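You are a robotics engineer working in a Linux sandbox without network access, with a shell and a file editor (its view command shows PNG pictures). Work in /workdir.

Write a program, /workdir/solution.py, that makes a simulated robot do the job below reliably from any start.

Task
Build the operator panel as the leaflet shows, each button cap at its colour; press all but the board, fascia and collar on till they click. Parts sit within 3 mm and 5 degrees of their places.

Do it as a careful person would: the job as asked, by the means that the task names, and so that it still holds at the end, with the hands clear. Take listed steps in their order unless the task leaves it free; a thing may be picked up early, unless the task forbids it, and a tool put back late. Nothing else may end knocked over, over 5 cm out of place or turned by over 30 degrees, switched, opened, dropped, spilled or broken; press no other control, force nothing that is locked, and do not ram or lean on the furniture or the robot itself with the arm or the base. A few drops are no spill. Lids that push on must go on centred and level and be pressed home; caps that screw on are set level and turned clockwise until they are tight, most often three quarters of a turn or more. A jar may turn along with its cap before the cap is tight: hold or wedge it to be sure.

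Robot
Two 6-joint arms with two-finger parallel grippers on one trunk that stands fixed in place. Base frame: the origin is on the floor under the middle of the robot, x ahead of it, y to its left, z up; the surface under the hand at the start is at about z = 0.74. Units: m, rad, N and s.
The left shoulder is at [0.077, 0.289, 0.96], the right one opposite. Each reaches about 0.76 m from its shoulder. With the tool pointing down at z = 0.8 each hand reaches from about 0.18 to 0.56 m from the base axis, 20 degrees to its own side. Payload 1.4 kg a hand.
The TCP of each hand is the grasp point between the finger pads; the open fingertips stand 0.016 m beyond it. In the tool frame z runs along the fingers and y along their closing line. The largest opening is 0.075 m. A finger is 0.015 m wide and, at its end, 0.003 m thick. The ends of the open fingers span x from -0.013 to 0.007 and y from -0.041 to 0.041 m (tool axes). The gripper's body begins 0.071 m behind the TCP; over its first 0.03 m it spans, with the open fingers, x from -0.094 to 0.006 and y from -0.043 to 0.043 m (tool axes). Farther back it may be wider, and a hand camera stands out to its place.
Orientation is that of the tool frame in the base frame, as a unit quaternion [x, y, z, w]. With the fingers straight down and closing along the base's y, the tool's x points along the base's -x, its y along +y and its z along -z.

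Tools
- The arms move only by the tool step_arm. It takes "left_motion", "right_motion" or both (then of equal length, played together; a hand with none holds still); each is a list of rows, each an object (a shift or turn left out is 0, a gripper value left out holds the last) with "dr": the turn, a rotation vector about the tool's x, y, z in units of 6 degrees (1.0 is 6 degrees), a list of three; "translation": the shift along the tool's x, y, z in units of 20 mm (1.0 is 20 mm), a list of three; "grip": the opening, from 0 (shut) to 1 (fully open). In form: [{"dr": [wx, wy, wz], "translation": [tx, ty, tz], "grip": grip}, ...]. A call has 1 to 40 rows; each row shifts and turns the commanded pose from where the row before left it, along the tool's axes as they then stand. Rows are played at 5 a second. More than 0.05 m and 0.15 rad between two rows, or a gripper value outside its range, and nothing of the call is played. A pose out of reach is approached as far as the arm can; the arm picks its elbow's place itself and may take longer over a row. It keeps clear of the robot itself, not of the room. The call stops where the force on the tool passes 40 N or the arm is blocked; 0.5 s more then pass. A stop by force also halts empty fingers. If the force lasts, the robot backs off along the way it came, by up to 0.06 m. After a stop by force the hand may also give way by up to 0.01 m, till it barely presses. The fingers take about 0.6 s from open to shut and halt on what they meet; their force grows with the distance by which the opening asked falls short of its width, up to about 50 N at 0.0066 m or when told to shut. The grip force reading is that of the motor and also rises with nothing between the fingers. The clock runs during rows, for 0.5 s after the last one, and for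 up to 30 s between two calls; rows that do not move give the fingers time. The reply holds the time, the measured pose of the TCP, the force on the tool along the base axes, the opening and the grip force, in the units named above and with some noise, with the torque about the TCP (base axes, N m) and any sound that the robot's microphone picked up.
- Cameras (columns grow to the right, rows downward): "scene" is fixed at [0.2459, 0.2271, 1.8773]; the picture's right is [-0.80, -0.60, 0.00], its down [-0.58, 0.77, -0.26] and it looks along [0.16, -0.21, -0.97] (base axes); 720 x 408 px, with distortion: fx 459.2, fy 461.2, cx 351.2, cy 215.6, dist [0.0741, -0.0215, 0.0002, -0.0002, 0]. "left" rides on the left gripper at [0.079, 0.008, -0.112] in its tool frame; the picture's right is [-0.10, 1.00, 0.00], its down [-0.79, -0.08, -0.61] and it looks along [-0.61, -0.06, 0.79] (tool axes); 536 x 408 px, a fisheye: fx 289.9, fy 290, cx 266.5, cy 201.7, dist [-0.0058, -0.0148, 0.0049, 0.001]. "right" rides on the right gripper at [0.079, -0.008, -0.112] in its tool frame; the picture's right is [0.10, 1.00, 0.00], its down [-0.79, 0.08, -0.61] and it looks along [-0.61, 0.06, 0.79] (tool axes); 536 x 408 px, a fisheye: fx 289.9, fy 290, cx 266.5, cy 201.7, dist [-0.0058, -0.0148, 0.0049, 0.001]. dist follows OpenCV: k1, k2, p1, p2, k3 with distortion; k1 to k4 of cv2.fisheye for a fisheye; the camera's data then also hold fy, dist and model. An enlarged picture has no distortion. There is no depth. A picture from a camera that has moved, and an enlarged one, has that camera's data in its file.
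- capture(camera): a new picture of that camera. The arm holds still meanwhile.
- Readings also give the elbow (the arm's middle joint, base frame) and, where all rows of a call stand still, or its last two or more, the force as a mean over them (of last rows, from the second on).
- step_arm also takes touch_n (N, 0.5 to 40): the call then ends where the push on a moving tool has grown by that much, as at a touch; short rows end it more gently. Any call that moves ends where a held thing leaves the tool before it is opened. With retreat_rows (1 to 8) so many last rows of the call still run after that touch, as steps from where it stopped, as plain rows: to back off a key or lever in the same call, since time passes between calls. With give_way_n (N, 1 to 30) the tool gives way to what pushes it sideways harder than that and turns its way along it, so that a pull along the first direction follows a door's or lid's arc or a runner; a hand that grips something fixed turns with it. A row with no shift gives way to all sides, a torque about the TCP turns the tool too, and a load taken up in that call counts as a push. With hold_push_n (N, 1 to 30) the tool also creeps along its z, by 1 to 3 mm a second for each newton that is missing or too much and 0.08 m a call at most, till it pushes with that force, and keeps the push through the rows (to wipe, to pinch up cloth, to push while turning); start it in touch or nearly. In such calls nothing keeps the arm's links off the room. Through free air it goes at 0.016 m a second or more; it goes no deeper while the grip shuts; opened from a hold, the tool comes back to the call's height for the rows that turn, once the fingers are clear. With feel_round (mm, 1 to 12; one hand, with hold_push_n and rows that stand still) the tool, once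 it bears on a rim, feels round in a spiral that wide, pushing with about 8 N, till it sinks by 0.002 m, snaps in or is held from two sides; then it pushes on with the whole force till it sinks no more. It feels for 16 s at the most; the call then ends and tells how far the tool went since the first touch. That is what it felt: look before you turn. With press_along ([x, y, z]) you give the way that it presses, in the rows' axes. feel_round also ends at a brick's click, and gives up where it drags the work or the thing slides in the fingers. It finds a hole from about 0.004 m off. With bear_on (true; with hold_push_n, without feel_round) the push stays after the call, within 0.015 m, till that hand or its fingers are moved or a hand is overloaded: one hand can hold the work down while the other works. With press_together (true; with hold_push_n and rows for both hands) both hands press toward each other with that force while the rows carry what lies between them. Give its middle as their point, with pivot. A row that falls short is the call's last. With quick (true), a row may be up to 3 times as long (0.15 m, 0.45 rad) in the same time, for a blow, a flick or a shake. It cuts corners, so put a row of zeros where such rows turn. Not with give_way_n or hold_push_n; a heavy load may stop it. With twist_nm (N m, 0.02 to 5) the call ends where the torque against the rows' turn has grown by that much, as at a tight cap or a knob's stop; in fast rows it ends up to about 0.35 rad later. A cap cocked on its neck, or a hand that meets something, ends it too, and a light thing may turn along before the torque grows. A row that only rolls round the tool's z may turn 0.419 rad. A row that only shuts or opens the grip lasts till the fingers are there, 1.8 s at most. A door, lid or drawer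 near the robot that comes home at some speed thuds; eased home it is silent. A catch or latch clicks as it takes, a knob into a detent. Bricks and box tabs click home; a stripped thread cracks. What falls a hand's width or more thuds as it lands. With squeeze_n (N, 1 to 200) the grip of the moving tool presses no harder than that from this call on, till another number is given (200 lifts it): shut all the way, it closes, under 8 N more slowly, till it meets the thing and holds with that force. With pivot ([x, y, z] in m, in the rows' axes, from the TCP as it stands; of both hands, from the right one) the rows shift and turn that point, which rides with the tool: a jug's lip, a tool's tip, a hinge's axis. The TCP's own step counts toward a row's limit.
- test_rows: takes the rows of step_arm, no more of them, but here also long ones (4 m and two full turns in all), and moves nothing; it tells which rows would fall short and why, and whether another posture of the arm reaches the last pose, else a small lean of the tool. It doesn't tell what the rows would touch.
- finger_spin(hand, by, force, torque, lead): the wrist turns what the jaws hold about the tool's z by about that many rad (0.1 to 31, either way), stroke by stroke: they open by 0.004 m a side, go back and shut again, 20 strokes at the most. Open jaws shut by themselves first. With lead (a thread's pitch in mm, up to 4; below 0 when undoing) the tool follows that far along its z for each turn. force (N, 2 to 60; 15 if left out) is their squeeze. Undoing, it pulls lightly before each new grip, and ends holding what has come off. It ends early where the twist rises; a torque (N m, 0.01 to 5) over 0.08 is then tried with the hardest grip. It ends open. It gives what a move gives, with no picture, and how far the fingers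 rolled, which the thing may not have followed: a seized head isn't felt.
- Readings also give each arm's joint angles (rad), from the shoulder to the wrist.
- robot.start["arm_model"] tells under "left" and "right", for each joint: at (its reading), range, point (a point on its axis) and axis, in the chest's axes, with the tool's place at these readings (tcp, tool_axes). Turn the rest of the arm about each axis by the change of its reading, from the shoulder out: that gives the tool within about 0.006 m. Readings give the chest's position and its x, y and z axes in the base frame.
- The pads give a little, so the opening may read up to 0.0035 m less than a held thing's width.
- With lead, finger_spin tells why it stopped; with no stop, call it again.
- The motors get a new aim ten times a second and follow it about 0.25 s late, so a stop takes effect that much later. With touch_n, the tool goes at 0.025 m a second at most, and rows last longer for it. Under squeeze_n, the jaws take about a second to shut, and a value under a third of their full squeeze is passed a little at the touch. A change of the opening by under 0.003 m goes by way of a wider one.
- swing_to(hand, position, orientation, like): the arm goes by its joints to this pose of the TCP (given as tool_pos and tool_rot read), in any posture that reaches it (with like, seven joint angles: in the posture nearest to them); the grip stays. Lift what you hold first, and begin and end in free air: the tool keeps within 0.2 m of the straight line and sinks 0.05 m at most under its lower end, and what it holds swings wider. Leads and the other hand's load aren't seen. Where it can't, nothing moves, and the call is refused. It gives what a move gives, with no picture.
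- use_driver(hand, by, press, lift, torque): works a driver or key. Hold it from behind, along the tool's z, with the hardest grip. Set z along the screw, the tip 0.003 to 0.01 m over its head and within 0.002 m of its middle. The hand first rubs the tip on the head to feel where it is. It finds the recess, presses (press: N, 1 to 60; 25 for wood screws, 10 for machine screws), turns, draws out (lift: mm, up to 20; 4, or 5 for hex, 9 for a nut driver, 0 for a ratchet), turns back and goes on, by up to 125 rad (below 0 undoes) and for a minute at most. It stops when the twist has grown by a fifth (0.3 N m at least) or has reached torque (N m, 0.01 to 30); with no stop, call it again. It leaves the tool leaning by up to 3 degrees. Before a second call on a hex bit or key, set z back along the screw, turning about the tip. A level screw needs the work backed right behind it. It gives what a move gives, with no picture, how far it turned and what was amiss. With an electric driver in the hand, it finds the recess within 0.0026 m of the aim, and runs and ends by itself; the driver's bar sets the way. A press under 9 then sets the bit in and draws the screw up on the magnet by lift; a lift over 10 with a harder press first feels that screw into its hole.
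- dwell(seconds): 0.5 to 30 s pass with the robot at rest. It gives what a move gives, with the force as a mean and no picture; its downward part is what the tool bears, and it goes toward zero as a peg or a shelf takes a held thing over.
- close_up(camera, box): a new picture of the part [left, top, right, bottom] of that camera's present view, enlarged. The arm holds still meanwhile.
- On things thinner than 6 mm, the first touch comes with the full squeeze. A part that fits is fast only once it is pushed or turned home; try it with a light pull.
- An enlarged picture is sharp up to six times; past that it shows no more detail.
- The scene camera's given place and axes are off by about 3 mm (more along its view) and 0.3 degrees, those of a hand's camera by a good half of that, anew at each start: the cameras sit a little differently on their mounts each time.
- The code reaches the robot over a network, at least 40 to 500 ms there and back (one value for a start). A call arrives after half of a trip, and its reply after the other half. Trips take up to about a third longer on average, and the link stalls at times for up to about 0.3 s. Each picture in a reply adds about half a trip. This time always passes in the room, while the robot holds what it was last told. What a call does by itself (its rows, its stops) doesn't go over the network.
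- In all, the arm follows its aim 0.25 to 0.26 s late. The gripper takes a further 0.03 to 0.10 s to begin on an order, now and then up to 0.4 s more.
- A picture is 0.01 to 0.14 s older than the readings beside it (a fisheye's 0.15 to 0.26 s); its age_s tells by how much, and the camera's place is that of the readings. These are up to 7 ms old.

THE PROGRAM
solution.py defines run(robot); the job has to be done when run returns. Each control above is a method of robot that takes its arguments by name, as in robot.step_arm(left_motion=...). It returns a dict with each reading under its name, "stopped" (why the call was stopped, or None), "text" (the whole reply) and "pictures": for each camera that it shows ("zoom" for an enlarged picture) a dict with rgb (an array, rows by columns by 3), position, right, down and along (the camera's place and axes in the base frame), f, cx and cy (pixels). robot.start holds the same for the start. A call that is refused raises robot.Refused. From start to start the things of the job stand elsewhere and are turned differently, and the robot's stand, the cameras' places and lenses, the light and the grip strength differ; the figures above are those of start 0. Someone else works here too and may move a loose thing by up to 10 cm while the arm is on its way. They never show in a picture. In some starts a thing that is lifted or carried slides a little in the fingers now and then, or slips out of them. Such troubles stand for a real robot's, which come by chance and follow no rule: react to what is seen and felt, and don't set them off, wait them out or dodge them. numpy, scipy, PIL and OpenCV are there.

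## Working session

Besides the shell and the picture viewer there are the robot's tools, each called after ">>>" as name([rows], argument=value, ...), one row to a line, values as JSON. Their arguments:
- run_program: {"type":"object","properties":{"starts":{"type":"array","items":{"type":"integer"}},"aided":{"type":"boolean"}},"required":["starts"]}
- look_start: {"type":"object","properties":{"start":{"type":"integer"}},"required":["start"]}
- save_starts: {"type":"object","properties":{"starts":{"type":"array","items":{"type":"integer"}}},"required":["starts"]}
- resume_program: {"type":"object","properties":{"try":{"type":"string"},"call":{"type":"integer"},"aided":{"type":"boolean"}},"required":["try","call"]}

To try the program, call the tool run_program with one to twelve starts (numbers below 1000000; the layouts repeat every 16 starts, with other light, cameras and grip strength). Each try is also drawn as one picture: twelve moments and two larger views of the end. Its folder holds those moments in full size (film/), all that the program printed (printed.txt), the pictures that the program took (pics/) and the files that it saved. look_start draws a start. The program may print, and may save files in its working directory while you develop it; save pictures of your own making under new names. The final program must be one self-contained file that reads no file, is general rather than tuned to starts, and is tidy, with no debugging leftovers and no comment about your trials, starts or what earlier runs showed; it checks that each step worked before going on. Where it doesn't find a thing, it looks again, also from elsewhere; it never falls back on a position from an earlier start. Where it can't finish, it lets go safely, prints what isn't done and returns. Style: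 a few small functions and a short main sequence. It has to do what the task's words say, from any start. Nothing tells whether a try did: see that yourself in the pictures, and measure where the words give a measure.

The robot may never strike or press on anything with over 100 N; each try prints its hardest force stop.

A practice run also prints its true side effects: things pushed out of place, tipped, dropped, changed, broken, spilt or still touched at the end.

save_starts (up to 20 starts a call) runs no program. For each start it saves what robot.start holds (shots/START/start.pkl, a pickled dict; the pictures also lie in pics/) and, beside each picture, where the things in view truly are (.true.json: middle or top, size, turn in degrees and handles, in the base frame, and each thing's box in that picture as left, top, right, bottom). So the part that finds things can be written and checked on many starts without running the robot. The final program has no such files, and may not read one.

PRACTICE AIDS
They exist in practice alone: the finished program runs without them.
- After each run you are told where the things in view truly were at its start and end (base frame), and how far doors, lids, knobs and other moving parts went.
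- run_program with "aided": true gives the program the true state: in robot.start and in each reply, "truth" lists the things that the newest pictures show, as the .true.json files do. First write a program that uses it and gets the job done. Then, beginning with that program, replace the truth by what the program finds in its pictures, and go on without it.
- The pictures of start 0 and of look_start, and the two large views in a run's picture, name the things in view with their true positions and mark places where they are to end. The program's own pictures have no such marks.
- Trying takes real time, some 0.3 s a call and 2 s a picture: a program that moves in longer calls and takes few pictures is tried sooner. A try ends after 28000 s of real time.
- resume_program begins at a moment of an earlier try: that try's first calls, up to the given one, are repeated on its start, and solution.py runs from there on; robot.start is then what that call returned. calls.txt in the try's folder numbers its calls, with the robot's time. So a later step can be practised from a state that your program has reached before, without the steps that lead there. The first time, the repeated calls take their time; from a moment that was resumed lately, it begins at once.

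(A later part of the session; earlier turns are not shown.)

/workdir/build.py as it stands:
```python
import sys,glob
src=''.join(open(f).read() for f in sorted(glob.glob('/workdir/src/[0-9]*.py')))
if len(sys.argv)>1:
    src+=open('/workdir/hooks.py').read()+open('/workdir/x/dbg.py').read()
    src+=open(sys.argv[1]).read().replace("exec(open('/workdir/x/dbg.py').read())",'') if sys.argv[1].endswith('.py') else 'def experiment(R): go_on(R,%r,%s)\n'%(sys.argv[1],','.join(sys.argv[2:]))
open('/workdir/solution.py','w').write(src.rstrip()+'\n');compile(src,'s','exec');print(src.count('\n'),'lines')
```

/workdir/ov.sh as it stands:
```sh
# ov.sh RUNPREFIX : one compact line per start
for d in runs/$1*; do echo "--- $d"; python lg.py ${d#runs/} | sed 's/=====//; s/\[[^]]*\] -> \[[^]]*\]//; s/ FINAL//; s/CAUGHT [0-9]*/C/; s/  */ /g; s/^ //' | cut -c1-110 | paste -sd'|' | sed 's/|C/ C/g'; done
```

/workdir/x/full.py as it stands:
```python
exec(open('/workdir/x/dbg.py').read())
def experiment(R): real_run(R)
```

```bash
cd /workdir && python build.py x/full.py && cat src/1_geom.py src/2_kin.py src/3_shapes.py
```

```text
2006 lines
"""Builds the operator panel with two arms and their hand cameras.

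Lengths are in millimetres, angles in radians, heights from the table top. A pose is a
4 x 4 matrix. A part's own frame has its origin under its middle, x to the operator's
right and y away from the operator.
"""
import re
from copy import copy
from functools import cached_property, partial
from itertools import islice, product

import cv2
import numpy as np
from numpy.linalg import inv, norm
from scipy.optimize import least_squares, linear_sum_assignment
from scipy.spatial import KDTree
from scipy.spatial.transform import Rotation

DEG, QUARTER = np.pi / 180, np.pi / 2
TABLE = np.array([0, 0, 740])


class Trouble(Exception):
    """A step went wrong."""


class Lost(Trouble):
    """A part is not where it was thought to be."""

    def __init__(self, message, thing):
        super().__init__(message)
        self.thing = thing


# ---------------------------------------------------------------- poses

def shift(x=0, y=0, z=0):
    offset = np.stack(np.broadcast_arrays(x, y, z), -1)
    T = np.tile(np.eye(4), offset.shape[:-1] + (1, 1))
    T[..., :3, 3] = offset
    return T


def turn(axis, angle):
    i, j = {'x': (1, 2), 'y': (2, 0), 'z': (0, 1)}[axis]
    T = np.tile(np.eye(4), np.shape(angle) + (1, 1))
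    T[..., i, i] = T[..., j, j] = np.cos(angle)
    T[..., j, i] = np.sin(angle)
    T[..., i, j] = -T[..., j, i]
    return T


def twist(v):
    """The pose of a shift and a rotation vector."""
    T = shift(*v[:3])
    T[:3, :3] = Rotation.from_rotvec(v[3:]).as_matrix()
    return T


def untwist(T):
    return np.concatenate([T[..., :3, 3], Rotation.from_matrix(T[..., :3, :3]).as_rotvec()], -1)


def apply(T, points):
    return np.asarray(points) @ np.swapaxes(T[..., :3, :3], -1, -2) + (
        T[..., None, :3, 3] if T.ndim > 2 else T[:3, 3])


def heading(T):
    """The turn of a pose about the vertical, taken from its y axis."""
    return np.arctan2(-T[..., 0, 1], T[..., 1, 1])


def tilt(T):
    return np.arccos(np.clip(T[..., 2, 2], -1, 1))


def wrap(angle):
    return (angle + np.pi) % (2 * np.pi) - np.pi


def level(T, z=0):
    """The upright pose at height z under a pose."""
    return shift(T[0, 3], T[1, 3], z) @ turn('z', heading(T))


DOWN = turn('y', np.pi)


def aim(point, yaw, pitch):
    """A tool pose with a level closing line; pitch leans the fingers forward."""
    return shift(*point) @ turn('z', yaw) @ turn('y', -pitch) @ DOWN


# ---------------------------------------------------------------- arm kinematics

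BASES = {'left': (60, 300, 220), 'right': (60, -300, 220)}
UPPER, FORE, KINK = 264, np.hypot(245, 60), np.arctan2(60, 245)
WRIST = shift(-44, 0, -166.3)
LOW = np.array([-2.2, -1.536, KINK + 0.15, -1.536, -1.536, -2.059])
HIGH = np.array([2.2, 2.059, 3.054, 1.536, 1.536, 2.059])
BENDING = np.array([0, -0.49, 1, -0.51, 0, 0])
STIFFNESS = np.array([80, 80, 80, 10, 10, 10]) * 1000


def forward(q):
    """The tool pose, from the arm's base, for joint angles."""
    a, b, c, d, e, f = np.moveaxis(q, -1, 0)
    return (turn('z', a) @ shift(20) @ turn('y', b) @ shift(z=UPPER) @ turn('y', c - np.pi / 2)
            @ shift(245, 0, 60) @ turn('y', d - np.pi / 2) @ shift(z=-74) @ turn('x', e)
            @ turn('z', f) @ DOWN @ inv(WRIST))


def inverse(T):
    """Joint angles for a tool pose; out of reach, the elbow's angle is past its limit."""
    x, y, z = np.moveaxis((T @ WRIST)[..., :3, 3], -1, 0)
    a = np.arctan2(y, x)
    M = turn('z', -a) @ T @ DOWN
    lean = np.arctan2(M[..., 0, 2], M[..., 2, 2])
    r, z = np.hypot(x, y) - 20 + 74 * np.sin(lean), z + 74 * np.cos(lean)
    cosine = (r * r + z * z - UPPER ** 2 - FORE ** 2) / (2 * UPPER * FORE)
    bend = np.arccos(np.clip(cosine, -1, 1)) - np.maximum(cosine - 1, 0) * 10
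    b = np.arctan2(r, z) - np.arctan2(FORE * np.sin(bend), UPPER + FORE * np.cos(bend))
    return np.stack([a, b, bend + KINK, lean + np.pi - b - bend - KINK,
                     -np.arcsin(np.clip(M[..., 1, 2], -1, 1)),
                     np.arctan2(M[..., 1, 0], M[..., 1, 1])], -1)


def weight_torques(q):
    """What the arm's weight puts on each joint, up to a factor."""
    _, b, c, d, e, _ = np.moveaxis(q, -1, 0)
    hand = np.sin(b + c + d) * np.cos(e)
    fore = 0.392 * np.sin(b + c) - 0.096 * np.cos(b + c) + 0.12 * hand
    return np.stack([0 * b, 0.58 * np.sin(b) + fore, fore, hand,
                     -np.cos(b + c + d) * np.sin(e), 0 * b], -1)


class Calibration:
    """Links the readings of an arm to where its tool truly is.

    The terms are joint offsets, sag per joint, the pose of the base and that of the tool.
    """
    SPREAD = np.array([0.05] * 6 + [0.04] * 6 + [30, 30, 10, 0.015, 0.015, 0.07]
                      + [1, 1, 1.5, 0.006, 0.006, 0.006])

    def __init__(self, side):
        self.base = shift(*BASES[side])
        self.terms = np.zeros(len(self.SPREAD))
        self.sights = []

    def parts(self, terms):
        return terms[:6], terms[6:12], self.base @ twist(terms[12:18]), twist(terms[18:])

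    def true_pose(self, reading, terms=None):
        offset, sag, base, tool = self.parts(self.terms if terms is None else terms)
        q = inverse(inv(self.base) @ reading)
        return base @ forward(q + offset + sag * weight_torques(q)) @ tool

    def joints(self, T):
        """The joint readings at which the tool is truly at T, and the room to the arm's limits."""
        offset, sag, base, tool = self.parts(self.terms)
        q = true = inverse(inv(base) @ T @ inv(tool))
        for _ in range(3):
            q = true - offset - sag * weight_torques(q)
        room = np.minimum(q - LOW, HIGH - q)
        room[..., 2] = np.minimum(room[..., 2], true[..., 2] - LOW[2]) - 0.05
        return q, room.min(-1)

    def clearance(self, T, points):
        """How far points of the tool's frame stay from the robot's beam and the foot of the arm.

        The robot judges that by its readings, so these count as well as the true pose.
        """
        offset, _, base, _ = self.parts(self.terms)
        gaps = []
        for pose, margin in ((turn('z', -offset[0]) @ inv(base) @ T, -3), (forward(self.joints(T)[0]), 4)):
            x, y, z = np.moveaxis(apply(pose, points), -1, 0)
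            beam = np.max([x - 96, z + 110, y * np.sign(self.base[1, 3]) - 127], 0)
            foot = np.hypot(x, y) - np.interp(z, (-90, 0), (40, 62))
            gaps.append(np.minimum(beam, foot).min(-1) - margin)
        return np.minimum(*gaps)

    def command(self, T, force=0, point=(0, 0, 0)):
        """The command that holds the tool at T while a point of its frame presses down.

        The joints are springs, so each is led by the torque that the force needs of it.
        """
        q = self.joints(T)[0]
        q = np.clip(q + np.maximum(LOW[2] - q[..., 2:3], 0) * BENDING, LOW, HIGH)
        ahead, behind = (apply(forward(q[..., None, :] + np.eye(6) * step), [point])[..., 0, 2]
                         for step in (1e-4, -1e-4))
        return self.base @ forward(q - np.asarray(force)[..., None] * (ahead - behind) / 2e-4 / STIFFNESS)

    def learn(self, reading, seen, landmark, covariance):
        """Refits the terms after a landmark of known pose was seen from the tool."""
        floor = np.diag(np.square([0.3, 0.3, 0.3, 0.002, 0.002, 0.002]))
        whiten = np.linalg.cholesky(inv(covariance + floor)).T
        self.sights.append((reading, seen, inv(landmark), whiten))
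        readings, seens, homes, whitens = map(np.array, zip(*self.sights))

        def misfit(scaled):
            error = untwist(homes @ self.true_pose(readings, scaled * self.SPREAD) @ seens)
            error = (whitens @ error[..., None])[..., 0]
            return np.r_[(error / (1 + (error ** 2).sum(1, keepdims=True) / 16) ** 0.3).ravel(), scaled]

        self.terms = least_squares(misfit, self.terms / self.SPREAD, max_nfev=30).x * self.SPREAD


# ---------------------------------------------------------------- shapes

DARKER, EITHER, LIGHTER, UNSEEN = -1, 0, 1, None
CAP_XS = (-70, -42, -14, 14, 42, 70)
CORNERS = ((-108, 63), (108, 63), (108, -63), (-108, -63))
POTS = ((-85, 32), (-85, -8))
RELAYS = ((-48, -19), (44, -19))
RACK_XS = (-66, -22, 22, 66)
POST = (75, 18)
DISPLAY = (-12, 22)


def ring(x, y, z, hx, hy=None, r=None):
    """A level outline: a circle of radius hx, or a rectangle with corners of radius r."""
    hy, r = (hx, hx) if hy is None else (hy, r or 0)
    angle = (np.arange(4)[:, None] + np.linspace(0, 1, 9 if r > 1 else 2)) * np.pi / 2
    sx, sy = np.array([[1, -1, -1, 1], [1, 1, -1, -1]])[..., None]
    return np.stack([x + sx * (hx - r) + r * np.cos(angle), y + sy * (hy - r) + r * np.sin(angle),
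                     z + 0 * angle], -1).reshape(-1, 3)


def line(shade, *outline):
    """A visible outline, with the shade of its inside against its outside."""
    return ring(*outline), shade, False


def block(shade, x, y, heights, *size):
    """A solid prism. It shows its silhouette and hides what lies behind it."""
    return np.vstack([ring(x, y, z, *size) for z in heights]), shade, True


def lathe(shade, x, y, *profile):
    """A convex solid of revolution through (height, radius) pairs."""
    return np.vstack([ring(x, y, z, r) for z, r in profile]), shade, True


def frame(heights, hx, hy, x0, x1, y0, y1):
    """Four solid bars between a rectangle and an opening in it."""
    spans = ((-hx, x0, -hy, hy), (x1, hx, -hy, hy), (x0, x1, -hy, y0), (x0, x1, y1, hy))
    return [block(UNSEEN, (a + b) / 2, (c + d) / 2, heights, (b - a) / 2, (d - c) / 2)
            for a, b, c, d in spans]


def silhouette(solid):
    """The outline of a solid that is hollow or made of other pieces."""
    return solid[0], solid[1], False


SHAPES = {
    'housing': [
        silhouette(block(EITHER, 0, 0, (2.6, 40), 120, 75, 5)),
        line(LIGHTER, 0, 0, 40, 120, 75, 5), line(DARKER, 0, 0, 40, 117, 72, 1),
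        *frame((0, 40), 120, 75, -117, 117, -72, 72), block(UNSEEN, 0, 0, (0, 5), 117, 72),
        block(UNSEEN, 0, 84, (12, 29), 7.5, 9),
        *[piece for x, y in CORNERS for piece in (
            line(LIGHTER, x, y, 40, 8), line(DARKER, x, y, 40, 3), block(UNSEEN, x, y, (0, 39.5), 7))],
        *[line(EITHER, x, y, 11.6, 4.7) for x, y in ((-88, 52), (0, 52), (88, 52), (0, -52))],
        *[lathe(EITHER, x, -52, (11.6, 2), (19.6, 2), (21.6, 0.8)) for x in (-88, 88)]],
    'rack': [
        block(EITHER, 0, 0, (0.6, 18), 90, 14, 3), line(LIGHTER, 0, 0, 18, 90, 14, 3),
        *[line(DARKER, x, 0, 18, 3.45) for x in RACK_XS]],
    'leaflet': [block(UNSEEN, 0, 108 + z / 5, (z, z + 24), 214, 112 - z / 5) for z in range(0, 312, 24)],
    'board': [
        block(EITHER, 0, 0, (0, 2), 98, 64, 1.5),
        *[line(EITHER, x, -52, 2, 2.9) for x in (-88, 88)],
        *[piece for x in CAP_XS for piece in (
            block(EITHER, x, -47, (2, 8.9), 6, 6),
            lathe(LIGHTER, x, -47, (8.9, 3), (44.4, 3), (46, 1.4)))],
        *[piece for x, y in POTS for piece in (
            block(EITHER, x, y, (2, 10.7), 7, 7),
            lathe(EITHER, x, y, (10.7, 3.4), (44.4, 3.4), (46, 1.8)))],
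        block(EITHER, *POST, (2, 19.6), 12, 12),
        lathe(EITHER, *POST, (19.6, 7.7), (52, 7.7), (54, 5.7)),
        block(EITHER, -2, -18, (2, 22), 15, 10.5), block(EITHER, 50, 55, (2, 12.7), 20, 5),
        block(EITHER, *DISPLAY, (2, 9.7), 33, 13), block(UNSEEN, *DISPLAY, (9.7, 16), 28, 8.5),
        *[piece for x, y in RELAYS for piece in (
            block(EITHER, x, y, (2, 5.6), 11, 9), line(LIGHTER, x, y, 13.6, 5.5, 3.5),
            block(UNSEEN, x, y, (5.6, 13), 6, 4))]],
    'fascia': [
        silhouette(block(DARKER, 0, 0, (5, 13), 120, 75, 5)),
        *frame((5, 13), 120, 75, -50, 26, 4, 40),
        line(EITHER, *DISPLAY, 13, 38, 18), line(EITHER, *POST, 13, 9.1),
        *[line(DARKER, x, y, 13, 3.5) for x, y in CORNERS],
        *[line(EITHER, x, y, 13, 4.2) for x, y in POTS],
        *[piece for x in CAP_XS for piece in (
            line(DARKER, x, -47, 13, 4), line(LIGHTER, x, -68.6, 13, 9.3, 1.8))]],
    'screen': [block(EITHER, 0, 0, (0.5, 15), 36, 15.8, 1.2), line(EITHER, 0, 0, 15.3, 33.5, 13)],
    'relay': [block(EITHER, 0, 0, (1, 19.3), 11, 8.9, 0.6), line(EITHER, 0, 0, 19.3, 11, 8.9, 1.1)],
    'rivet': [lathe(EITHER, 0, 0, (15.2, 7), (24.5, 7), (26, 5.9)), line(EITHER, 0, 0, 26, 5.9),
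              lathe(EITHER, 0, 0, (0, 1.3), (2.35, 2.8), (15.2, 2.8))],
    'window': [block(EITHER, 0, 0, (6.4, 15), 44.1, 24.05, 3), line(LIGHTER, 0, 0, 15, 44.1, 24.05, 3),
               line(DARKER, 0, 0, 15, 34, 14), block(UNSEEN, 0, 0, (0.5, 6.4), 37, 17)],
    'cap': [lathe(EITHER, 0, 0, (0.7, 9.05), (15.3, 9.05), (16.6, 8.05)), line(EITHER, 0, 0, 16.6, 8.05),
            line(DARKER, 0, 0, 0.7, 3.3)],
    'knob': [lathe(EITHER, 0, 0, (0.8, 11.05), (16.2, 11.05), (18.4, 10.1)), line(EITHER, 0, 0, 18.4, 10.1),
             line(DARKER, 0, 0, 0.8, 3.7)],
    'collar': [block(EITHER, 0, 0, (1.2, 9.6), 22), line(LIGHTER, 0, 0, 9.6, 22), line(DARKER, 0, 0, 9.6, 8.5)],
    'mushroom': [lathe(EITHER, 0, 0, (10, 18), (19, 18), (21.7, 16)), line(EITHER, 0, 0, 21.7, 16),
                 block(EITHER, 0, 0, (0.4, 10), 12)],
}
TOPPLERS = ('rivet', 'cap', 'knob')
SYMMETRY = {'housing': 1, 'leaflet': 1, 'board': 1, 'fascia': 1, 'rack': 2, 'screen': 2, 'relay': 2, 'window': 2}


class Thing:
    """Something on the table, with the pose at which it was last seen."""

    def __init__(self, kind, pose, colour=None):
        self.kind, self.pose, self.colour = kind, pose, colour
        self.pieces = SHAPES[kind]
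        self.solids = [points for points, _, solid in self.pieces if solid]
        self.points = np.vstack(self.solids)
        self.boxes = np.array([[points.min(0), points.max(0)] for points in self.solids])
        self.size = self.points.max(0) * [2, 2, 1]
        self.middle = np.array([0, 0, self.size[2] / 2])
        self.round = kind not in SYMMETRY
        self.sureness = 0
        self.loose = kind not in ('housing', 'rack', 'leaflet')

    def __str__(self):
        return f'{self.colour} cap' if self.kind == 'cap' else self.kind

    def body(self):
        return apply(self.pose, self.points)

    def centre(self):
        return apply(self.pose, self.middle)

    @property
    def tipped(self):
        """The quarter turns from upright: 1 for a part on its side, 2 for one upside down."""
        return round(tilt(self.pose) / QUARTER)

    def rest(self, quarters):
        """The part's pose over a place on the table when it is tipped by some quarter turns."""
        return shift(z=self.size[(2, 0, 2)[quarters]] / 2) @ turn('y', quarters * QUARTER) @ shift(*-self.middle)

    def settle(self):
        """Takes the part to have come to rest on the table from about its present pose."""
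        yaw = np.arctan2(self.pose[1, 2], self.pose[0, 2]) if self.tipped == 1 else heading(self.pose)
        self.pose = shift(*self.centre()[:2]) @ turn('z', yaw) @ self.rest(self.tipped)
```

>>> run_program(starts=[111,109,105,99])

```text
start 111: the program ran to its end; ended at 1353 s after 794 calls; force stops 0; side effects: none; picture: runs/033_start111/film.png
truly, at the start (base frame, m): green circuit board middle [0.626, 0.365, 0.767], turned -90.0 degrees; black fascia middle [0.602, -0.244, 0.747], turned -10.0 degrees; yellow collar middle [0.385, -0.026, 0.744], turned -68.0 degrees; orange relay middle [0.503, 0.476, 0.749], turned 72.0 degrees; orange relay middle [0.316, 0.081, 0.749], turned 1.0 degrees; blue screen middle [0.348, 0.278, 0.747], turned -89.0 degrees; grey push rivet middle [0.409, 0.159, 0.753], turned -95.0 degrees; grey push rivet middle [0.366, 0.357, 0.753], turned 37.0 degrees; grey push rivet middle [0.389, 0.202, 0.753], turned -79.0 degrees; grey push rivet middle [0.313, -0.033, 0.753], turned 20.0 degrees; white glass window middle [0.471, 0.317, 0.747], turned -10.0 degrees; green button cap middle [0.443, -0.196, 0.748], turned -62.0 degrees; blue button cap middle [0.35, -0.309, 0.748], turned -60.0 degrees; white button cap middle [0.542, -0.068, 0.748], turned -55.0 degrees; orange button cap middle [0.361, -0.171, 0.748], turned -76.0 degrees; yellow button cap middle [0.414, -0.324, 0.748], turned 87.0 degrees
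truly, at the end (base frame, m): green circuit board middle [0.515, 0.1, 0.779], turned -90.0 degrees; black fascia middle [0.515, 0.1, 0.781], turned -90.0 degrees; yellow collar middle [0.534, 0.025, 0.792], turned -53.0 degrees; orange relay middle [0.496, 0.056, 0.768], turned 90.0 degrees; orange relay middle [0.496, 0.148, 0.768], turned 90.0 degrees; blue screen middle [0.538, 0.112, 0.77], turned -90.0 degrees; grey push rivet middle [0.578, -0.008, 0.786], turned -125.0 degrees; grey push rivet middle [0.578, 0.208, 0.786], turned 20.0 degrees; grey push rivet middle [0.452, 0.208, 0.786], turned -84.0 degrees; grey push rivet middle [0.452, -0.008, 0.786], turned 14.0 degrees; white glass window middle [0.537, 0.112, 0.79], turned -90.0 degrees; green button cap middle [0.469, 0.17, 0.797], turned 8.0 degrees; blue button cap middle [0.469, 0.142, 0.797], turned -10.0 degrees; white button cap middle [0.469, 0.114, 0.797], turned -30.0 degrees; orange button cap middle [0.468, 0.086, 0.797], turned -40.0 degrees; yellow button cap middle [0.468, 0.058, 0.797], turned 132.0 degrees
The panel is built.
calls 794 real 1759 wait 1678

start 109: the program ran to its end; ended at 1383 s after 878 calls; force stops 0; side effects: none; picture: runs/033_start109/film.png
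truly, at the start (base frame, m): green circuit board middle [0.741, 0.467, 0.767], turned -60.0 degrees; black fascia middle [0.688, -0.14, 0.747], turned 74.0 degrees; yellow collar middle [0.417, 0.167, 0.744], turned -162.0 degrees; orange relay middle [0.52, 0.364, 0.749], turned -72.0 degrees; orange relay middle [0.466, 0.517, 0.749], turned -82.0 degrees; blue screen middle [0.512, 0.434, 0.747], turned 89.0 degrees; grey push rivet middle [0.477, 0.273, 0.753], turned 111.0 degrees; grey push rivet middle [0.416, -0.061, 0.753], turned -84.0 degrees; grey push rivet middle [0.577, 0.346, 0.753], turned -159.0 degrees; grey push rivet middle [0.461, 0.022, 0.753], turned 162.0 degrees; white glass window middle [0.426, 0.388, 0.747], turned 102.0 degrees; green button cap middle [0.546, -0.271, 0.748], turned 108.0 degrees; blue button cap middle [0.437, -0.314, 0.748], turned -35.0 degrees; white button cap middle [0.505, -0.02, 0.748], turned 103.0 degrees; orange button cap middle [0.526, -0.149, 0.748], turned 108.0 degrees; yellow button cap middle [0.45, -0.14, 0.748], turned -87.0 degrees
truly, at the end (base frame, m): green circuit board middle [0.615, 0.149, 0.779], turned -90.0 degrees; black fascia middle [0.615, 0.149, 0.781], turned -90.0 degrees; yellow collar middle [0.635, 0.074, 0.792], turned -150.0 degrees; orange relay middle [0.597, 0.105, 0.768], turned -89.0 degrees; orange relay middle [0.596, 0.197, 0.768], turned -90.0 degrees; blue screen middle [0.637, 0.162, 0.77], turned 90.0 degrees; grey push rivet middle [0.678, 0.258, 0.786], turned 106.0 degrees; grey push rivet middle [0.552, 0.257, 0.786], turned -36.0 degrees; grey push rivet middle [0.553, 0.041, 0.786], turned 170.0 degrees; grey push rivet middle [0.679, 0.042, 0.786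], turned -178.0 degrees; white glass window middle [0.637, 0.161, 0.79], turned -90.0 degrees; green button cap middle [0.569, 0.079, 0.797], turned 170.0 degrees; blue button cap middle [0.568, 0.191, 0.797], turned -32.0 degrees; white button cap middle [0.568, 0.163, 0.797], turned 72.0 degrees; orange button cap middle [0.569, 0.135, 0.797], turned 156.0 degrees; yellow button cap middle [0.569, 0.107, 0.797], turned -105.0 degrees
The panel is built.
calls 878 real 1849 wait 1766

start 105: the program ran to its end; ended at 1743 s after 1003 calls; force stops 0; side effects: none; picture: runs/033_start105/film.png
truly, at the start (base frame, m): green circuit board middle [0.656, 0.435, 0.767], turned -16.0 degrees; black fascia middle [0.575, -0.276, 0.747], turned -92.0 degrees; yellow collar middle [0.356, -0.241, 0.744], turned -127.0 degrees; orange relay middle [0.507, 0.216, 0.749], turned -152.0 degrees; orange relay middle [0.472, 0.305, 0.749], turned -109.0 degrees; blue screen middle [0.379, 0.158, 0.747], turned -179.0 degrees; grey push rivet middle [0.407, 0.276, 0.753], turned -140.0 degrees; grey push rivet middle [0.411, 0.232, 0.753], turned 36.0 degrees; grey push rivet middle [0.544, 0.299, 0.753], turned 95.0 degrees; grey push rivet middle [0.514, -0.115, 0.753], turned 173.0 degrees; white glass window middle [0.47, 0.404, 0.747], turned 109.0 degrees; green button cap middle [0.46, -0.197, 0.748], turned -126.0 degrees; blue button cap middle [0.415, -0.365, 0.748], turned 123.0 degrees; white button cap middle [0.422, -0.099, 0.748], turned -74.0 degrees; orange button cap middle [0.421, -0.263, 0.748], turned 34.0 degrees; yellow button cap middle [0.406, -0.328, 0.748], turned 94.0 degrees
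truly, at the end (base frame, m): green circuit board middle [0.515, 0.05, 0.779], turned -90.0 degrees; black fascia middle [0.515, 0.05, 0.781], turned -90.0 degrees; yellow collar middle [0.533, -0.024, 0.792], turned -106.0 degrees; orange relay middle [0.496, 0.098, 0.767], turned -90.0 degrees; orange relay middle [0.496, 0.006, 0.768], turned -90.0 degrees; blue screen middle [0.537, 0.062, 0.77], turned -90.0 degrees; grey push rivet middle [0.452, 0.158, 0.786], turned -144.0 degrees; grey push rivet middle [0.578, -0.058, 0.786], turned -14.0 degrees; grey push rivet middle [0.578, 0.158, 0.786], turned 89.0 degrees; grey push rivet middle [0.452, -0.058, 0.786], turned 175.0 degrees; white glass window middle [0.537, 0.062, 0.79], turned 90.0 degrees; green button cap middle [0.468, -0.02, 0.797], turned -98.0 degrees; blue button cap middle [0.468, 0.092, 0.797], turned -168.0 degrees; white button cap middle [0.468, 0.064, 0.797], turned -60.0 degrees; orange button cap middle [0.468, 0.036, 0.797], turned 86.0 degrees; yellow button cap middle [0.468, 0.008, 0.797], turned 133.0 degrees
the screen did not go into its place; looking again
The panel is built.
calls 1003 real 2177 wait 2084

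start 99: the program ran to its end; ended at 1461 s after 752 calls; force stops 0; side effects: none; picture: runs/033_start99/film.png
truly, at the start (base frame, m): green circuit board middle [0.627, 0.417, 0.767], turned -159.0 degrees; black fascia middle [0.519, -0.226, 0.747], turned 82.0 degrees; yellow collar middle [0.275, -0.304, 0.744], turned 46.0 degrees; orange relay middle [0.604, 0.084, 0.749], turned 26.0 degrees; orange relay middle [0.281, 0.169, 0.749], turned -78.0 degrees; blue screen middle [0.459, 0.303, 0.747], turned -29.0 degrees; grey push rivet middle [0.406, 0.2, 0.753], turned 101.0 degrees; grey push rivet middle [0.281, 0.254, 0.753], turned -63.0 degrees; grey push rivet middle [0.267, 0.063, 0.753], turned -21.0 degrees; grey push rivet middle [0.628, 0.137, 0.753], turned -120.0 degrees; white glass window middle [0.434, 0.516, 0.747], turned 118.0 degrees; green button cap middle [0.369, -0.298, 0.748], turned -85.0 degrees; blue button cap middle [0.271, -0.414, 0.748], turned 60.0 degrees; white button cap middle [0.388, -0.155, 0.748], turned 11.0 degrees; orange button cap middle [0.328, -0.232, 0.748], turned 24.0 degrees; yellow button cap middle [0.41, -0.403, 0.748], turned 48.0 degrees
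truly, at the end (base frame, m): green circuit board middle [0.465, 0.05, 0.779], turned -90.0 degrees; black fascia middle [0.465, 0.05, 0.781], turned -90.0 degrees; yellow collar middle [0.483, -0.025, 0.792], turned 117.0 degrees; orange relay middle [0.447, 0.006, 0.768], turned 91.0 degrees; orange relay middle [0.446, 0.098, 0.768], turned -90.0 degrees; blue screen middle [0.487, 0.062, 0.77], turned -90.0 degrees; grey push rivet middle [0.402, 0.157, 0.786], turned 98.0 degrees; grey push rivet middle [0.528, 0.158, 0.786], turned -60.0 degrees; grey push rivet middle [0.402, -0.059, 0.786], turned -46.0 degrees; grey push rivet middle [0.528, -0.058, 0.786], turned -140.0 degrees; white glass window middle [0.487, 0.062, 0.79], turned -90.0 degrees; green button cap middle [0.419, -0.02, 0.797], turned -41.0 degrees; blue button cap middle [0.418, 0.092, 0.797], turned 171.0 degrees; white button cap middle [0.418, 0.064, 0.797], turned 29.0 degrees; orange button cap middle [0.419, 0.036, 0.797], turned 56.0 degrees; yellow button cap middle [0.419, 0.008, 0.797], turned 130.0 degrees
the fascia is not where it was; looking again
The panel is built.
calls 752 real 1902 wait 1820
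```

```bash
cd /workdir && bash ov.sh 033 && cat src/4_vision.py src/5_arm.py
```

```text
--- runs/033_start105
139 board l p25 w34 |172 screen l p15 w72  C C C C C C C C C C|RECOVER 316 the screen did not go into its place|331 screen l p20 w32 |357 relay l p15 w22 |386 relay l p5 w22 |415 fascia r p20 w70 aside|443 window l p5 w48 aside|471 rivet l p10 w14 aside|499 rivet l p10 w14 aside|527 fascia r p50 w35 aside|556 fascia l p35 w35 |590 rivet r p10 w14 |615 rivet l p10 w14 |641 rivet l p20 w14 |666 rivet r p30 w14 |692 window l p20 w48 |741 green cap r p10 w18 |767 white cap l p15 w18 |793 yellow cap r p15 w18 |818 orange cap r p20 w18 |843 blue cap r p25 w18 |867 green cap r p30 w18 |895 knob l p15 w22 |920 knob r p40 w22 |945 collar r p20 w44 |977 mushroom r p25 w36 
--- runs/033_start109
134 board l p40 w34 |170 screen l p30 w72 |195 relay l p20 w22 |223 relay l p25 w22 |251 orange cap r p15 w18 aside|278 knob r p15 w22 aside|306 fascia r p45 w35 aside|334 fascia l p50 w35 aside|364 fascia l p30 w70 |397 rivet l p10 w14 |424 rivet l p20 w14 |449 rivet l p35 w14 |474 rivet l p50 w14 |498 window l p20 w48 |THUMB|545 green cap l p15 w18 |570 orange cap l p20 w18 |596 white cap l p20 w18 |624 yellow cap l p30 w18 |650 green cap r p40 w18  C|694 blue cap r p20 w18 aside|722 blue cap l p15 w18 |749 knob l p20 w22 |775 knob l p30 w22  C|816 collar l p35 w44 |848 mushroom l p50 w36 
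--- runs/033_start111
138 board l p15 w34 |173 screen l p10 w32 |196 relay l p5 w22 |223 relay l p15 w22 |254 green cap r p10 w18 aside|280 fascia r p20 w35 aside|307 fascia l p40 w35 |341 rivet r p10 w14  C|379 rivet l p10 w14 |404 rivet l p15 w14 |428 rivet r p30 w14 |455 window l p10 w48 |511 green cap l p10 w18 |535 green cap l p10 w18 |562 yellow cap r p20 w18 |587 orange cap r p25 w18 |614 white cap r p30 w18 |639 blue cap r p30 w18  C|676 knob l p35 w22 |705 knob r p45 w22 |734 collar l p20 w44 |764 mushroom l p20 w36 
--- runs/033_start99
135 board l p5 w34 |169 screen l p5 w32 |195 relay l p5 w22 |223 relay l p30 w22 |254 fascia r p10 w35 aside|RECOVER 259 the fascia is not where it was|263 fascia r p35 w35 |296 rivet l p10 w14 |322 rivet l p10 w14 |347 rivet r p10 w14 |374 rivet l p30 w14 |THUMB|418 window l p0 w48 |448 orange cap r p10 w18 |475 green cap r p10 w18 |502 white cap r p15 w18 |528 green cap l p15 w18 |555 yellow cap r p15 w18  C|594 blue cap r p20 w18  C|633 knob l p10 w22 |662 knob r p35 w22 |692 collar r p10 w44 |723 mushroom l p15 w36 

# ---------------------------------------------------------------- pictures

BENCH = np.array([105, 150, 183])
HUES = {'red': (-20, 12), 'orange': (12, 35), 'yellow': (35, 70), 'green': (90, 175),
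        'blue': (219, 255)}
FINGER = np.array([[x, y, z] for x, z, thick in (
    (4.2, 16, 2), (5.7, 14, 2.8), (-6.2, 16, 2), (-9.2, 13, 2.8), (5.7, -14, 7.7), (-30, -11, 7.7))
    for y in (0.4, thick)])
FINGER_ROOT = np.array([[x, y, z] for x, z, thick in (
    (6, -11, 7.5), (-30, -11, 7.5), (6, -66, 32), (-100, -56, 24)) for y in (0, thick)])
PALM = np.array([[x, y, z] for x in (10, -108) for y in (-75, 75) for z in (-58, -110)])


def both_fingers(points, width):
    return [(points + [0, width / 2, 0]) * [1, side, 1] for side in (1, -1)]


def picture_pose(picture):
    axes = np.c_[picture['right'], picture['down'], picture['along']]
    return twist(np.r_[np.multiply(picture['position'], 1000) - TABLE,
                       Rotation.from_matrix(axes).as_rotvec()])


def hidden(points, eye, boxes):
    """Tells for each point and box whether the box lies between the point and the eye."""
    ray = eye - points
    start = points + ray / norm(ray, axis=1, keepdims=True)
    crossings = (boxes - start[:, None, None]) / (ray[:, None, None] + 1e-9)
    enter, leave = crossings.min(2).max(-1), crossings.max(2).min(-1)
    return (enter < leave) & (leave > 0) & (enter < 1)


class View:
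    """A close-up from a hand camera, with the camera's true pose."""

    def __init__(self, picture, camera, tool, width, gain):
        self.rgb, self.camera, self.tool, self.gain = picture['rgb'], camera, tool, gain
        self.f, self.c = picture['f'], np.array([picture['cx'], picture['cy']])
        self.smooth = cv2.GaussianBlur(self.rgb.astype(np.float32), (0, 0), 0.8)
        self.eye, self.from_world = camera[:3, 3], inv(camera)
        hand = [PALM, *both_fingers(FINGER, width), *both_fingers(FINGER_ROOT, width)]
        self.hand = self.cover([apply(tool, points) for points in hand], 3 + self.f / 130)

    def depth(self, points):
        return apply(self.from_world, points)[..., 2]

    def in_front(self, points):
        return points[self.depth(points) > 30]

    def pixels(self, points):
        local = apply(self.from_world, points)
        return self.c + self.f * local[..., :2] / np.maximum(local[..., 2:], 1)

    def rays(self, pixels):
        flat = (pixels - self.c) / self.f
        return np.concatenate([flat, np.ones_like(flat[..., :1])], -1) @ self.camera[:3, :3].T

    def ground(self, pixels, z):
        """Where the rays through some pixels meet the height z."""
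        rays = self.rays(pixels)
        return self.eye + rays * (z - self.eye[2]) / np.minimum(rays[..., 2:], -1e-3)

    def cover(self, hulls, margin=0):
        """A mask of what some convex bodies cover."""
        mask = np.zeros(self.rgb.shape[:2], np.uint8)
        for points in filter(len, hulls):
            outline = cv2.convexHull(np.clip(self.pixels(points), -9999, 9999).round().astype(np.int32))
            cv2.fillConvexPoly(mask, outline, 1)
            if margin:
                cv2.polylines(mask, [outline], True, 1, int(2 * margin))
        return mask > 0

    def at(self, image, pixels):
        u, v = np.float32(pixels[..., 0]), np.float32(pixels[..., 1])
        return cv2.remap(image, u, v, cv2.INTER_LINEAR, borderMode=cv2.BORDER_REPLICATE)

    def clear(self, pixels):
        """Tells which pixels are in the picture and not on the hand."""
        good = ((pixels > 3) & (pixels < np.array(self.hand.shape[::-1]) - 4)).all(-1)
        good[good] = ~self.hand[tuple(pixels[good].astype(int).T[::-1])]
        return good

    def bench_gain(self):
        """The gains that bring the table top to its usual colour."""
        hue, saturation, _ = cv2.split(cv2.cvtColor(self.smooth, cv2.COLOR_RGB2HSV))
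        bench = (abs(hue - 205) < 15) & (abs(saturation - 0.5) < 0.2)
        return BENCH / np.median(self.smooth[bench], 0) if bench.mean() > 0.1 else np.ones(3)

    @cached_property
    def colours(self):
        """A mask for each colour name."""
        hue, saturation, value = cv2.split(cv2.cvtColor(np.float32(self.smooth * self.gain), cv2.COLOR_RGB2HSV))
        hue = np.where(hue > 330, hue - 360, hue)
        masks = {name: (hue >= low) & (hue < high) & (saturation > 0.33) & (value > 35)
                 for name, (low, high) in HUES.items()}
        masks['bench'] = (hue > 192) & (hue < 219) & (saturation > 0.28) & (value > 50)
        rest = ~np.any(list(masks.values()), 0)
        masks['black'], masks['white'] = rest & (value < 110), rest & (value >= 110)
        return {name: mask & ~self.hand for name, mask in masks.items()}

    @cached_property
    def stencil(self):
        """The same view with a light table and everything else dark."""
        other = copy(self)
        other.smooth = cv2.GaussianBlur(np.float32(np.dstack([self.colours['bench']] * 3)) * 100, (0, 0), 1.2)
        return other

    def outline(self, pieces, T, others=()):
        """Points on the outlines of a shape at pose T that can be seen, with normals and shades."""
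        found, eye = [], apply(inv(T), self.eye)
        for index, (points, shade, _) in enumerate(pieces):
            world = apply(T, points)
            depth = self.depth(world)
            edge_on = np.ptp(points[:, 2]) < 0.5 and abs(eye[2] - points[0, 2]) < 0.15 * norm(eye - points.mean(0))
            if shade is UNSEEN or edge_on or depth.min() < 10:
                continue
            pixels = self.pixels(world)
            i = cv2.convexHull(np.float32(pixels), returnPoints=False).ravel()
            j = np.roll(i, -1)
            side = pixels[j] - pixels[i]
            length = norm(side, axis=1) + 1e-9
            ends = np.cumsum(length)
            count = int(np.clip(ends[-1] / 6, 12, 3000))
            along = (np.arange(count) + 0.5) * ends[-1] / count
            k = np.searchsorted(ends, along)
            t = 1 - (ends[k] - along) / length[k]
            t = (t * depth[i[k]] / (t * depth[i[k]] + (1 - t) * depth[j[k]]))[:, None]
            found.append(np.c_[points[i[k]] * (1 - t) + points[j[k]] * t,
                               side[k, ::-1] * [1, -1] / length[k, None],
                               np.full((count, 2), (shade, index))])
        found = np.vstack(found + [np.zeros((0, 7))])
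        found = found[self.clear(self.pixels(apply(T, found[:, :3])))]
        solid = np.flatnonzero([piece[2] for piece in pieces])
        boxes = np.array([[points.min(0), points.max(0)] for points, _, _ in pieces])[solid]
        behind = hidden(found[:, :3], eye, boxes)
        found = found[~(behind & (found[:, 6:] != solid)).any(1)]
        for other in others:
            local = inv(other.pose)
            found = found[~hidden(apply(local @ T, found[:, :3]), apply(local, self.eye), other.boxes).any(1)]
        return found[:, :3], found[:, 3:5], found[:, 5]

    def edges(self, pixels, normals, shades, reach):
        """The way along each normal to the nearest good edge, and how much that edge counts."""
        steps = np.arange(-reach - 1.5, reach + 1.6, 0.5)
        across = pixels[:, None] + normals[:, None] * steps[:, None]
        along = (normals[:, ::-1] * [1, -1])[:, None]
        profile = sum(self.at(self.smooth, across + k * along) for k in (-1, 0, 1)) / 3
        change = profile[:, 4:] - profile[:, :-4]
        size = norm(change, axis=2) * (change.sum(2) * shades[:, None] <= 0)
        before, middle, after = size[:, :-2], size[:, 1:-1], size[:, 2:]
        strength = middle * np.sqrt(70 / (profile[:, 3:-3].mean(2) + 5))
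        score = ((middle >= before) & (middle > after)) * strength / (strength + 25)
        k = (score * np.exp(-0.72 * (steps[3:-3] / reach) ** 2)).argmax(1)
        a, b, c, strength, score = (m[np.arange(len(k)), k] for m in (before, middle, after, strength, score))
        way = steps[3:-3][k] + 0.25 * (a - c) / np.minimum(a - 2 * b + c, -1e-6)
        good = (score > 0) & (strength > 5)
        return way * good, good * strength / (strength + 12)

    def fit(self, pieces, T, spread, others=(), axes=None, prior=None, reaches=(10, 6, 4, 3, 2)):
        """Moves a shape onto the picture's edges.

        The shape is expected at the prior pose, within spread along and about the given axes.
        Returns its pose, the share of its outline that was found, and the pose's covariance.
        """
        prior = T if prior is None else prior
        axes = prior if axes is None else axes
        stiffness = np.diag(1 / np.square(spread))
        for reach in reaches:
            points, normals, shades = self.outline(pieces, T, others)
            if len(points) < 10:
                return prior, 0, inv(stiffness)
            zoom = max(self.f / np.median(self.depth(apply(T, points))) / 5, 1)
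            reach *= zoom
            pixels = self.pixels(apply(T, points))
            way, worth = self.edges(pixels, normals, shades, reach)
            goals = pixels + normals * way[:, None]
            for scale in (reach / 2, reach / 3, reach / 4):
                world = apply(T, points)
                pixels = self.pixels(world)
                miss = ((goals - pixels) * normals).sum(1)
                weight = worth / (1 + (miss / scale) ** 2) ** 2 * 60 / len(points)
                slope = np.c_[self.f * normals, -((pixels - self.c) * normals).sum(1)]
                slope = slope / self.depth(world)[:, None] @ (self.from_world @ axes)[:3, :3]
                slope = np.c_[slope, np.cross(apply(inv(axes), world), slope)]
                normal = slope.T @ (slope * weight[:, None]) + stiffness
                pull = slope.T @ (weight * miss) - stiffness @ untwist(inv(axes) @ T @ inv(prior) @ axes)
                T = axes @ twist(np.linalg.solve(normal, pull)) @ inv(axes) @ T
        return T, np.mean((worth > 0) & (abs(miss) < 1.2 * zoom)), inv(normal)

    def search(self, pieces, guesses, span, others=()):
        """Slides a shape over the picture, from each guess; returns the pose that matches best."""
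        blurred = cv2.GaussianBlur(self.smooth, (0, 0), 1.5)
        slope = cv2.Sobel(blurred, -1, 1, 0) + 1j * cv2.Sobel(blurred, -1, 0, 1)
        slope = np.take_along_axis(slope, abs(slope).argmax(2)[..., None], 2)[..., 0]
        field = slope ** 2 / (abs(slope) + 1e-6) / (abs(slope) + 25) * ~self.hand
        field = np.float32(np.dstack([field.real, field.imag]))
        best = (-1, guesses[0])
        for T in guesses:
            points, normals, _ = self.outline(pieces, T, others)
            if len(points) < 10:
                continue
            keep = slice(None, None, 1 + len(points) // 300)
            world, (nx, ny) = apply(T, points[keep]), normals[keep].T
            middle = world.mean(0)
            most = min(span * self.f / self.depth(middle), 110)
            moves = np.mgrid[-most:most:2.5, -most:most:2.5].reshape(2, -1).T
            seen = self.at(field, self.pixels(world) + moves[:, None])
            scores = (seen * np.c_[nx * nx - ny * ny, 2 * nx * ny]).sum(2).mean(1)
            if scores.max() > best[0]:
                moved = self.eye + self.depth(middle) * self.rays(self.pixels(middle) + moves[scores.argmax()])
                best = (scores.max(), shift(*(moved - middle)) @ T)
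        return best[1]

    def locate(self, pieces, guess, spread, span, others=(), tries=6):
        """Fits a shape that stands on the table from a rough guess, first by its silhouette."""
        body = [(pieces[0][0], DARKER, True)]
        jitter = np.random.default_rng(0).normal(size=(tries, 6)) * np.minimum(spread, (0, 0, 99, 1, 1, 0.1))
        best = (guess, 0, None)
        for k in range(tries):
            T = self.stencil.search(body, [guess @ twist(jitter[k] * 0.7 * (k > 0))], span, others)
            T = self.stencil.fit(body, T, spread, others, prior=guess, reaches=(30, 20, 12, 8))[0]
            best = max(best, self.fit(pieces, T, spread, others, prior=guess), key=lambda found: found[1])
            if best[1] > 0.85:
                break
        return best


def blobs(mask, least):
    """The connected patches of a mask, as arrays of pixels, largest first."""
    opened = cv2.morphologyEx(np.uint8(mask), cv2.MORPH_OPEN, np.ones((3, 3), np.uint8))
    _, labels, stats, _ = cv2.connectedComponentsWithStats(opened)
    order = [k for k in np.argsort(-stats[:, 4]) if k and stats[k, 4] >= least]
    return [np.argwhere(labels == k)[:, ::-1].astype(float) for k in order]


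def rectangle(view, blob, z):
    """The pose on the table, length and width of the rectangle round a blob at height z."""
    (x, y), (a, b), angle = cv2.minAreaRect(np.float32(view.ground(blob, z)[:, :2]))
    return shift(x, y) @ turn('z', (angle + 90 * (b > a)) * DEG), max(a, b), min(a, b)


# ---------------------------------------------------------------- arms

OPEN = 75
FISHEYE = np.array([536, 408])


def sweep(base, start, end, step):
    """Poses from start to end, the wrist going round the arm's base and the tool turning evenly."""
    ends = []
    for T in (start, end):
        x, y, z = (inv(base) @ T @ WRIST)[:3, 3]
        yaw, roll, lean = Rotation.from_matrix((T @ DOWN)[:3, :3]).as_euler('ZXY')
        ends.append(np.array([np.arctan2(y, x), np.hypot(x, y), z, wrap(yaw - np.arctan2(y, x)), roll, lean]))

    def poses(count):
        a, r, z, yaw, roll, lean = np.linspace(*ends, count + 1).T
        return (base @ turn('z', a) @ shift(r, 0, z) @ turn('z', yaw) @ turn('x', roll)
                @ turn('y', lean) @ DOWN @ inv(WRIST))

    trial = poses(16)
    moves = untwist(inv(trial[:-1]) @ trial[1:])
    bends = abs(np.diff(np.clip(inverse(inv(base) @ trial), LOW, HIGH), axis=0))
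    longest = max(norm(moves[:, :3], axis=1).max() / step, norm(moves[:, 3:], axis=1).max() / 0.13, bends.max() / 0.17)
    return poses(int(16 * longest) + 1)[1:]


class Arm:
    """One arm, moved by true poses of its tool."""

    def __init__(self, robot, side):
        self.robot, self.side = robot, side
        self.calibration = Calibration(side)
        self.sounds, self.hold, self.other = [], None, None
        self.take(robot.dwell(seconds=1))
        self.picture = robot.capture(camera=side)['pictures'][side]
        self.given_mount = inv(self.reading) @ picture_pose(self.picture)
        self.mount = self.given_mount
        self.gain = np.ones(3)

    def take(self, reply):
        side = self.side
        self.reading = twist(np.r_[np.multiply(reply[side + '_tool_pos'], 1000) - TABLE,
                                   Rotation.from_quat(reply[side + '_tool_rot']).as_rotvec()])
        self.width = reply[side + '_width'] * 1000
        self.force, self.stopped, self.at_rest = reply[side + '_wrist_force'][2], reply['stopped'], False
        self.sounds += re.findall(r'\b(snap|click|pop)\b', ' '.join(re.findall('heard:.*', reply.get('text', ''))))

    @property
    def base(self):
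        return shift(*self.calibration.terms[12:15]) @ self.calibration.base

    @property
    def pose(self):
        return self.calibration.true_pose(self.reading)

    def clicked(self):
        """Tells whether a part has clicked home, and not popped out again, since the last pick."""
        return bool(self.sounds) and self.sounds[-1] != 'pop'

    def still_holds(self):
        self.take(self.robot.dwell(seconds=0.5))
        return self.width > self.hold.width - 4

    def step(self, rows, **options):
        self.take(self.robot.step_arm(**{self.side + '_motion': rows}, **options))

    def rows(self, commands):
        """The rows that lead from where the tool is through some commands."""
        commands = np.concatenate([[self.reading], commands])
        moves = untwist(inv(commands[:-1]) @ commands[1:])
        parts = 1 + np.maximum(norm(moves[:, :3], axis=1) / 48, norm(moves[:, 3:], axis=1) / 0.145).astype(int)
        return [{'translation': list(move[:3] / 20), 'dr': list(move[3:] / (6 * DEG))}
                for move in np.repeat(moves / parts[:, None], parts, 0)]

    def go(self, *stations, step=40, width=None):
        """Moves through some poses in free air, step millimetres a row at the most."""
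        starts = [self.pose, *stations[:-1]]
        path = np.concatenate([sweep(self.base, a, b, step) for a, b in zip(starts, stations)])
        rows = self.rows(self.calibration.command(path)) + [{}]
        if width is not None:
            rows[0]['grip'] = min(width / OPEN, 1)
        for first in range(0, len(rows), 40):
            self.step(rows[first:first + 40])
            if self.stopped:
                raise Trouble(f'the {self.side} arm was {self.stopped}')

    def height_over(self, pose):
        return (self.pose - pose)[2, 3]

    def lower(self, pose):
        """Comes down to a pose in short steps, so that no joint turns back. Tells if it got there."""
        lag = 0
        for _ in range(20):
            height = self.height_over(pose)
            if height < 2 or lag > 11 or (lag > 3 and self.force > 6):
                break
            drop = height / np.ceil(height / 7)
            self.go(shift(z=height - drop) @ pose, step=4)
            short = self.height_over(pose) - (height - drop)
            lag = lag + short if short > 0.4 * drop else 0
        return height < 3

    def rise(self, height):
        """Goes straight up, also when the command lay deep in what was under the tool."""
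        goal = shift(z=height) @ self.pose
        for _ in range(3):
            if self.height_over(goal) < -height / 2:
                self.go(goal, step=8)

    def press(self, pose, point, force):
        """Presses a point of the tool's frame down, with the tool at a pose, and eases off."""
        forces = force * np.r_[np.linspace(0, 1, 8), np.ones(5), np.linspace(1, 0, 6)]
        heights = np.interp(np.arange(len(forces)), (-1, 5), (self.height_over(pose), 0))
        self.step(self.rows(self.calibration.command(shift(z=heights) @ pose, forces, point)) + [{}])

    def press_home(self, depth, point, force):
        """Presses down by some depth, harder each time, until there is a click."""
        pose = shift(z=-depth) @ self.pose
        for push in (force, force + 5, force + 10):
            if not self.clicked():
                self.press(pose, point, push)

    def grip(self, width):
        self.step([{'grip': min(width / OPEN, 1)}, {}, {}, {}])

    def station(self, inward, radius, z, pitch, swivel=0):
        """A pose by its bearing from the arm's base toward the other arm; angles in degrees."""
        bearing = inward * DEG * (1 if self.side == 'right' else -1)
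        return (shift(*self.base[:2, 3]) @ turn('z', bearing) @ shift(radius, 0, z)
                @ turn('z', swivel * DEG) @ turn('y', -pitch * DEG) @ DOWN)

    def fisheye(self, points, tool):
        """Where points lie in the camera's whole picture when the tool is at some pose."""
        local = apply(inv(tool @ self.mount), points)
        off = norm(local[..., :2], axis=-1, keepdims=True) + 1e-9
        return (local[..., :2] / off * np.arctan2(off, local[..., 2:]) * self.picture['f']
                + [self.picture['cx'], self.picture['cy']])

    def come_to_rest(self):
        """Waits till the arm has stood still for longer than a picture takes to arrive."""
        for _ in range(5):
            if not self.at_rest:
                before = self.reading
                self.take(self.robot.dwell(seconds=0.5))
                self.at_rest = norm((self.reading - before)[:3, 3]) < 2

    def close_up(self, box):
        self.come_to_rest()
        picture = self.robot.close_up(camera=self.side, box=[int(edge) for edge in box])['pictures']['zoom']
        self.reading = picture_pose(picture) @ inv(self.given_mount)
        return View(picture, self.pose @ self.mount, self.pose, self.width, self.gain)

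    def look(self, points, margin=10):
        """A close-up of some points and a margin round them."""
        padded = np.concatenate([np.atleast_2d(points) + way for way in np.r_[np.eye(3), -np.eye(3)] * margin])
        pixels = np.clip(self.fisheye(padded, self.pose), 0, FISHEYE)
        half = np.maximum(np.ptp(pixels, axis=0) / 2, 45)
        middle = np.clip((pixels.min(0) + pixels.max(0)) / 2, half, FISHEYE - half)
        return self.close_up([*(middle - half), *(middle + half)])

    def learn(self, view, seen, covariance, home):
        """Improves the calibration with a landmark that was seen at one pose and is at another."""
        self.calibration.learn(self.reading, inv(view.tool) @ seen, home, covariance)
```

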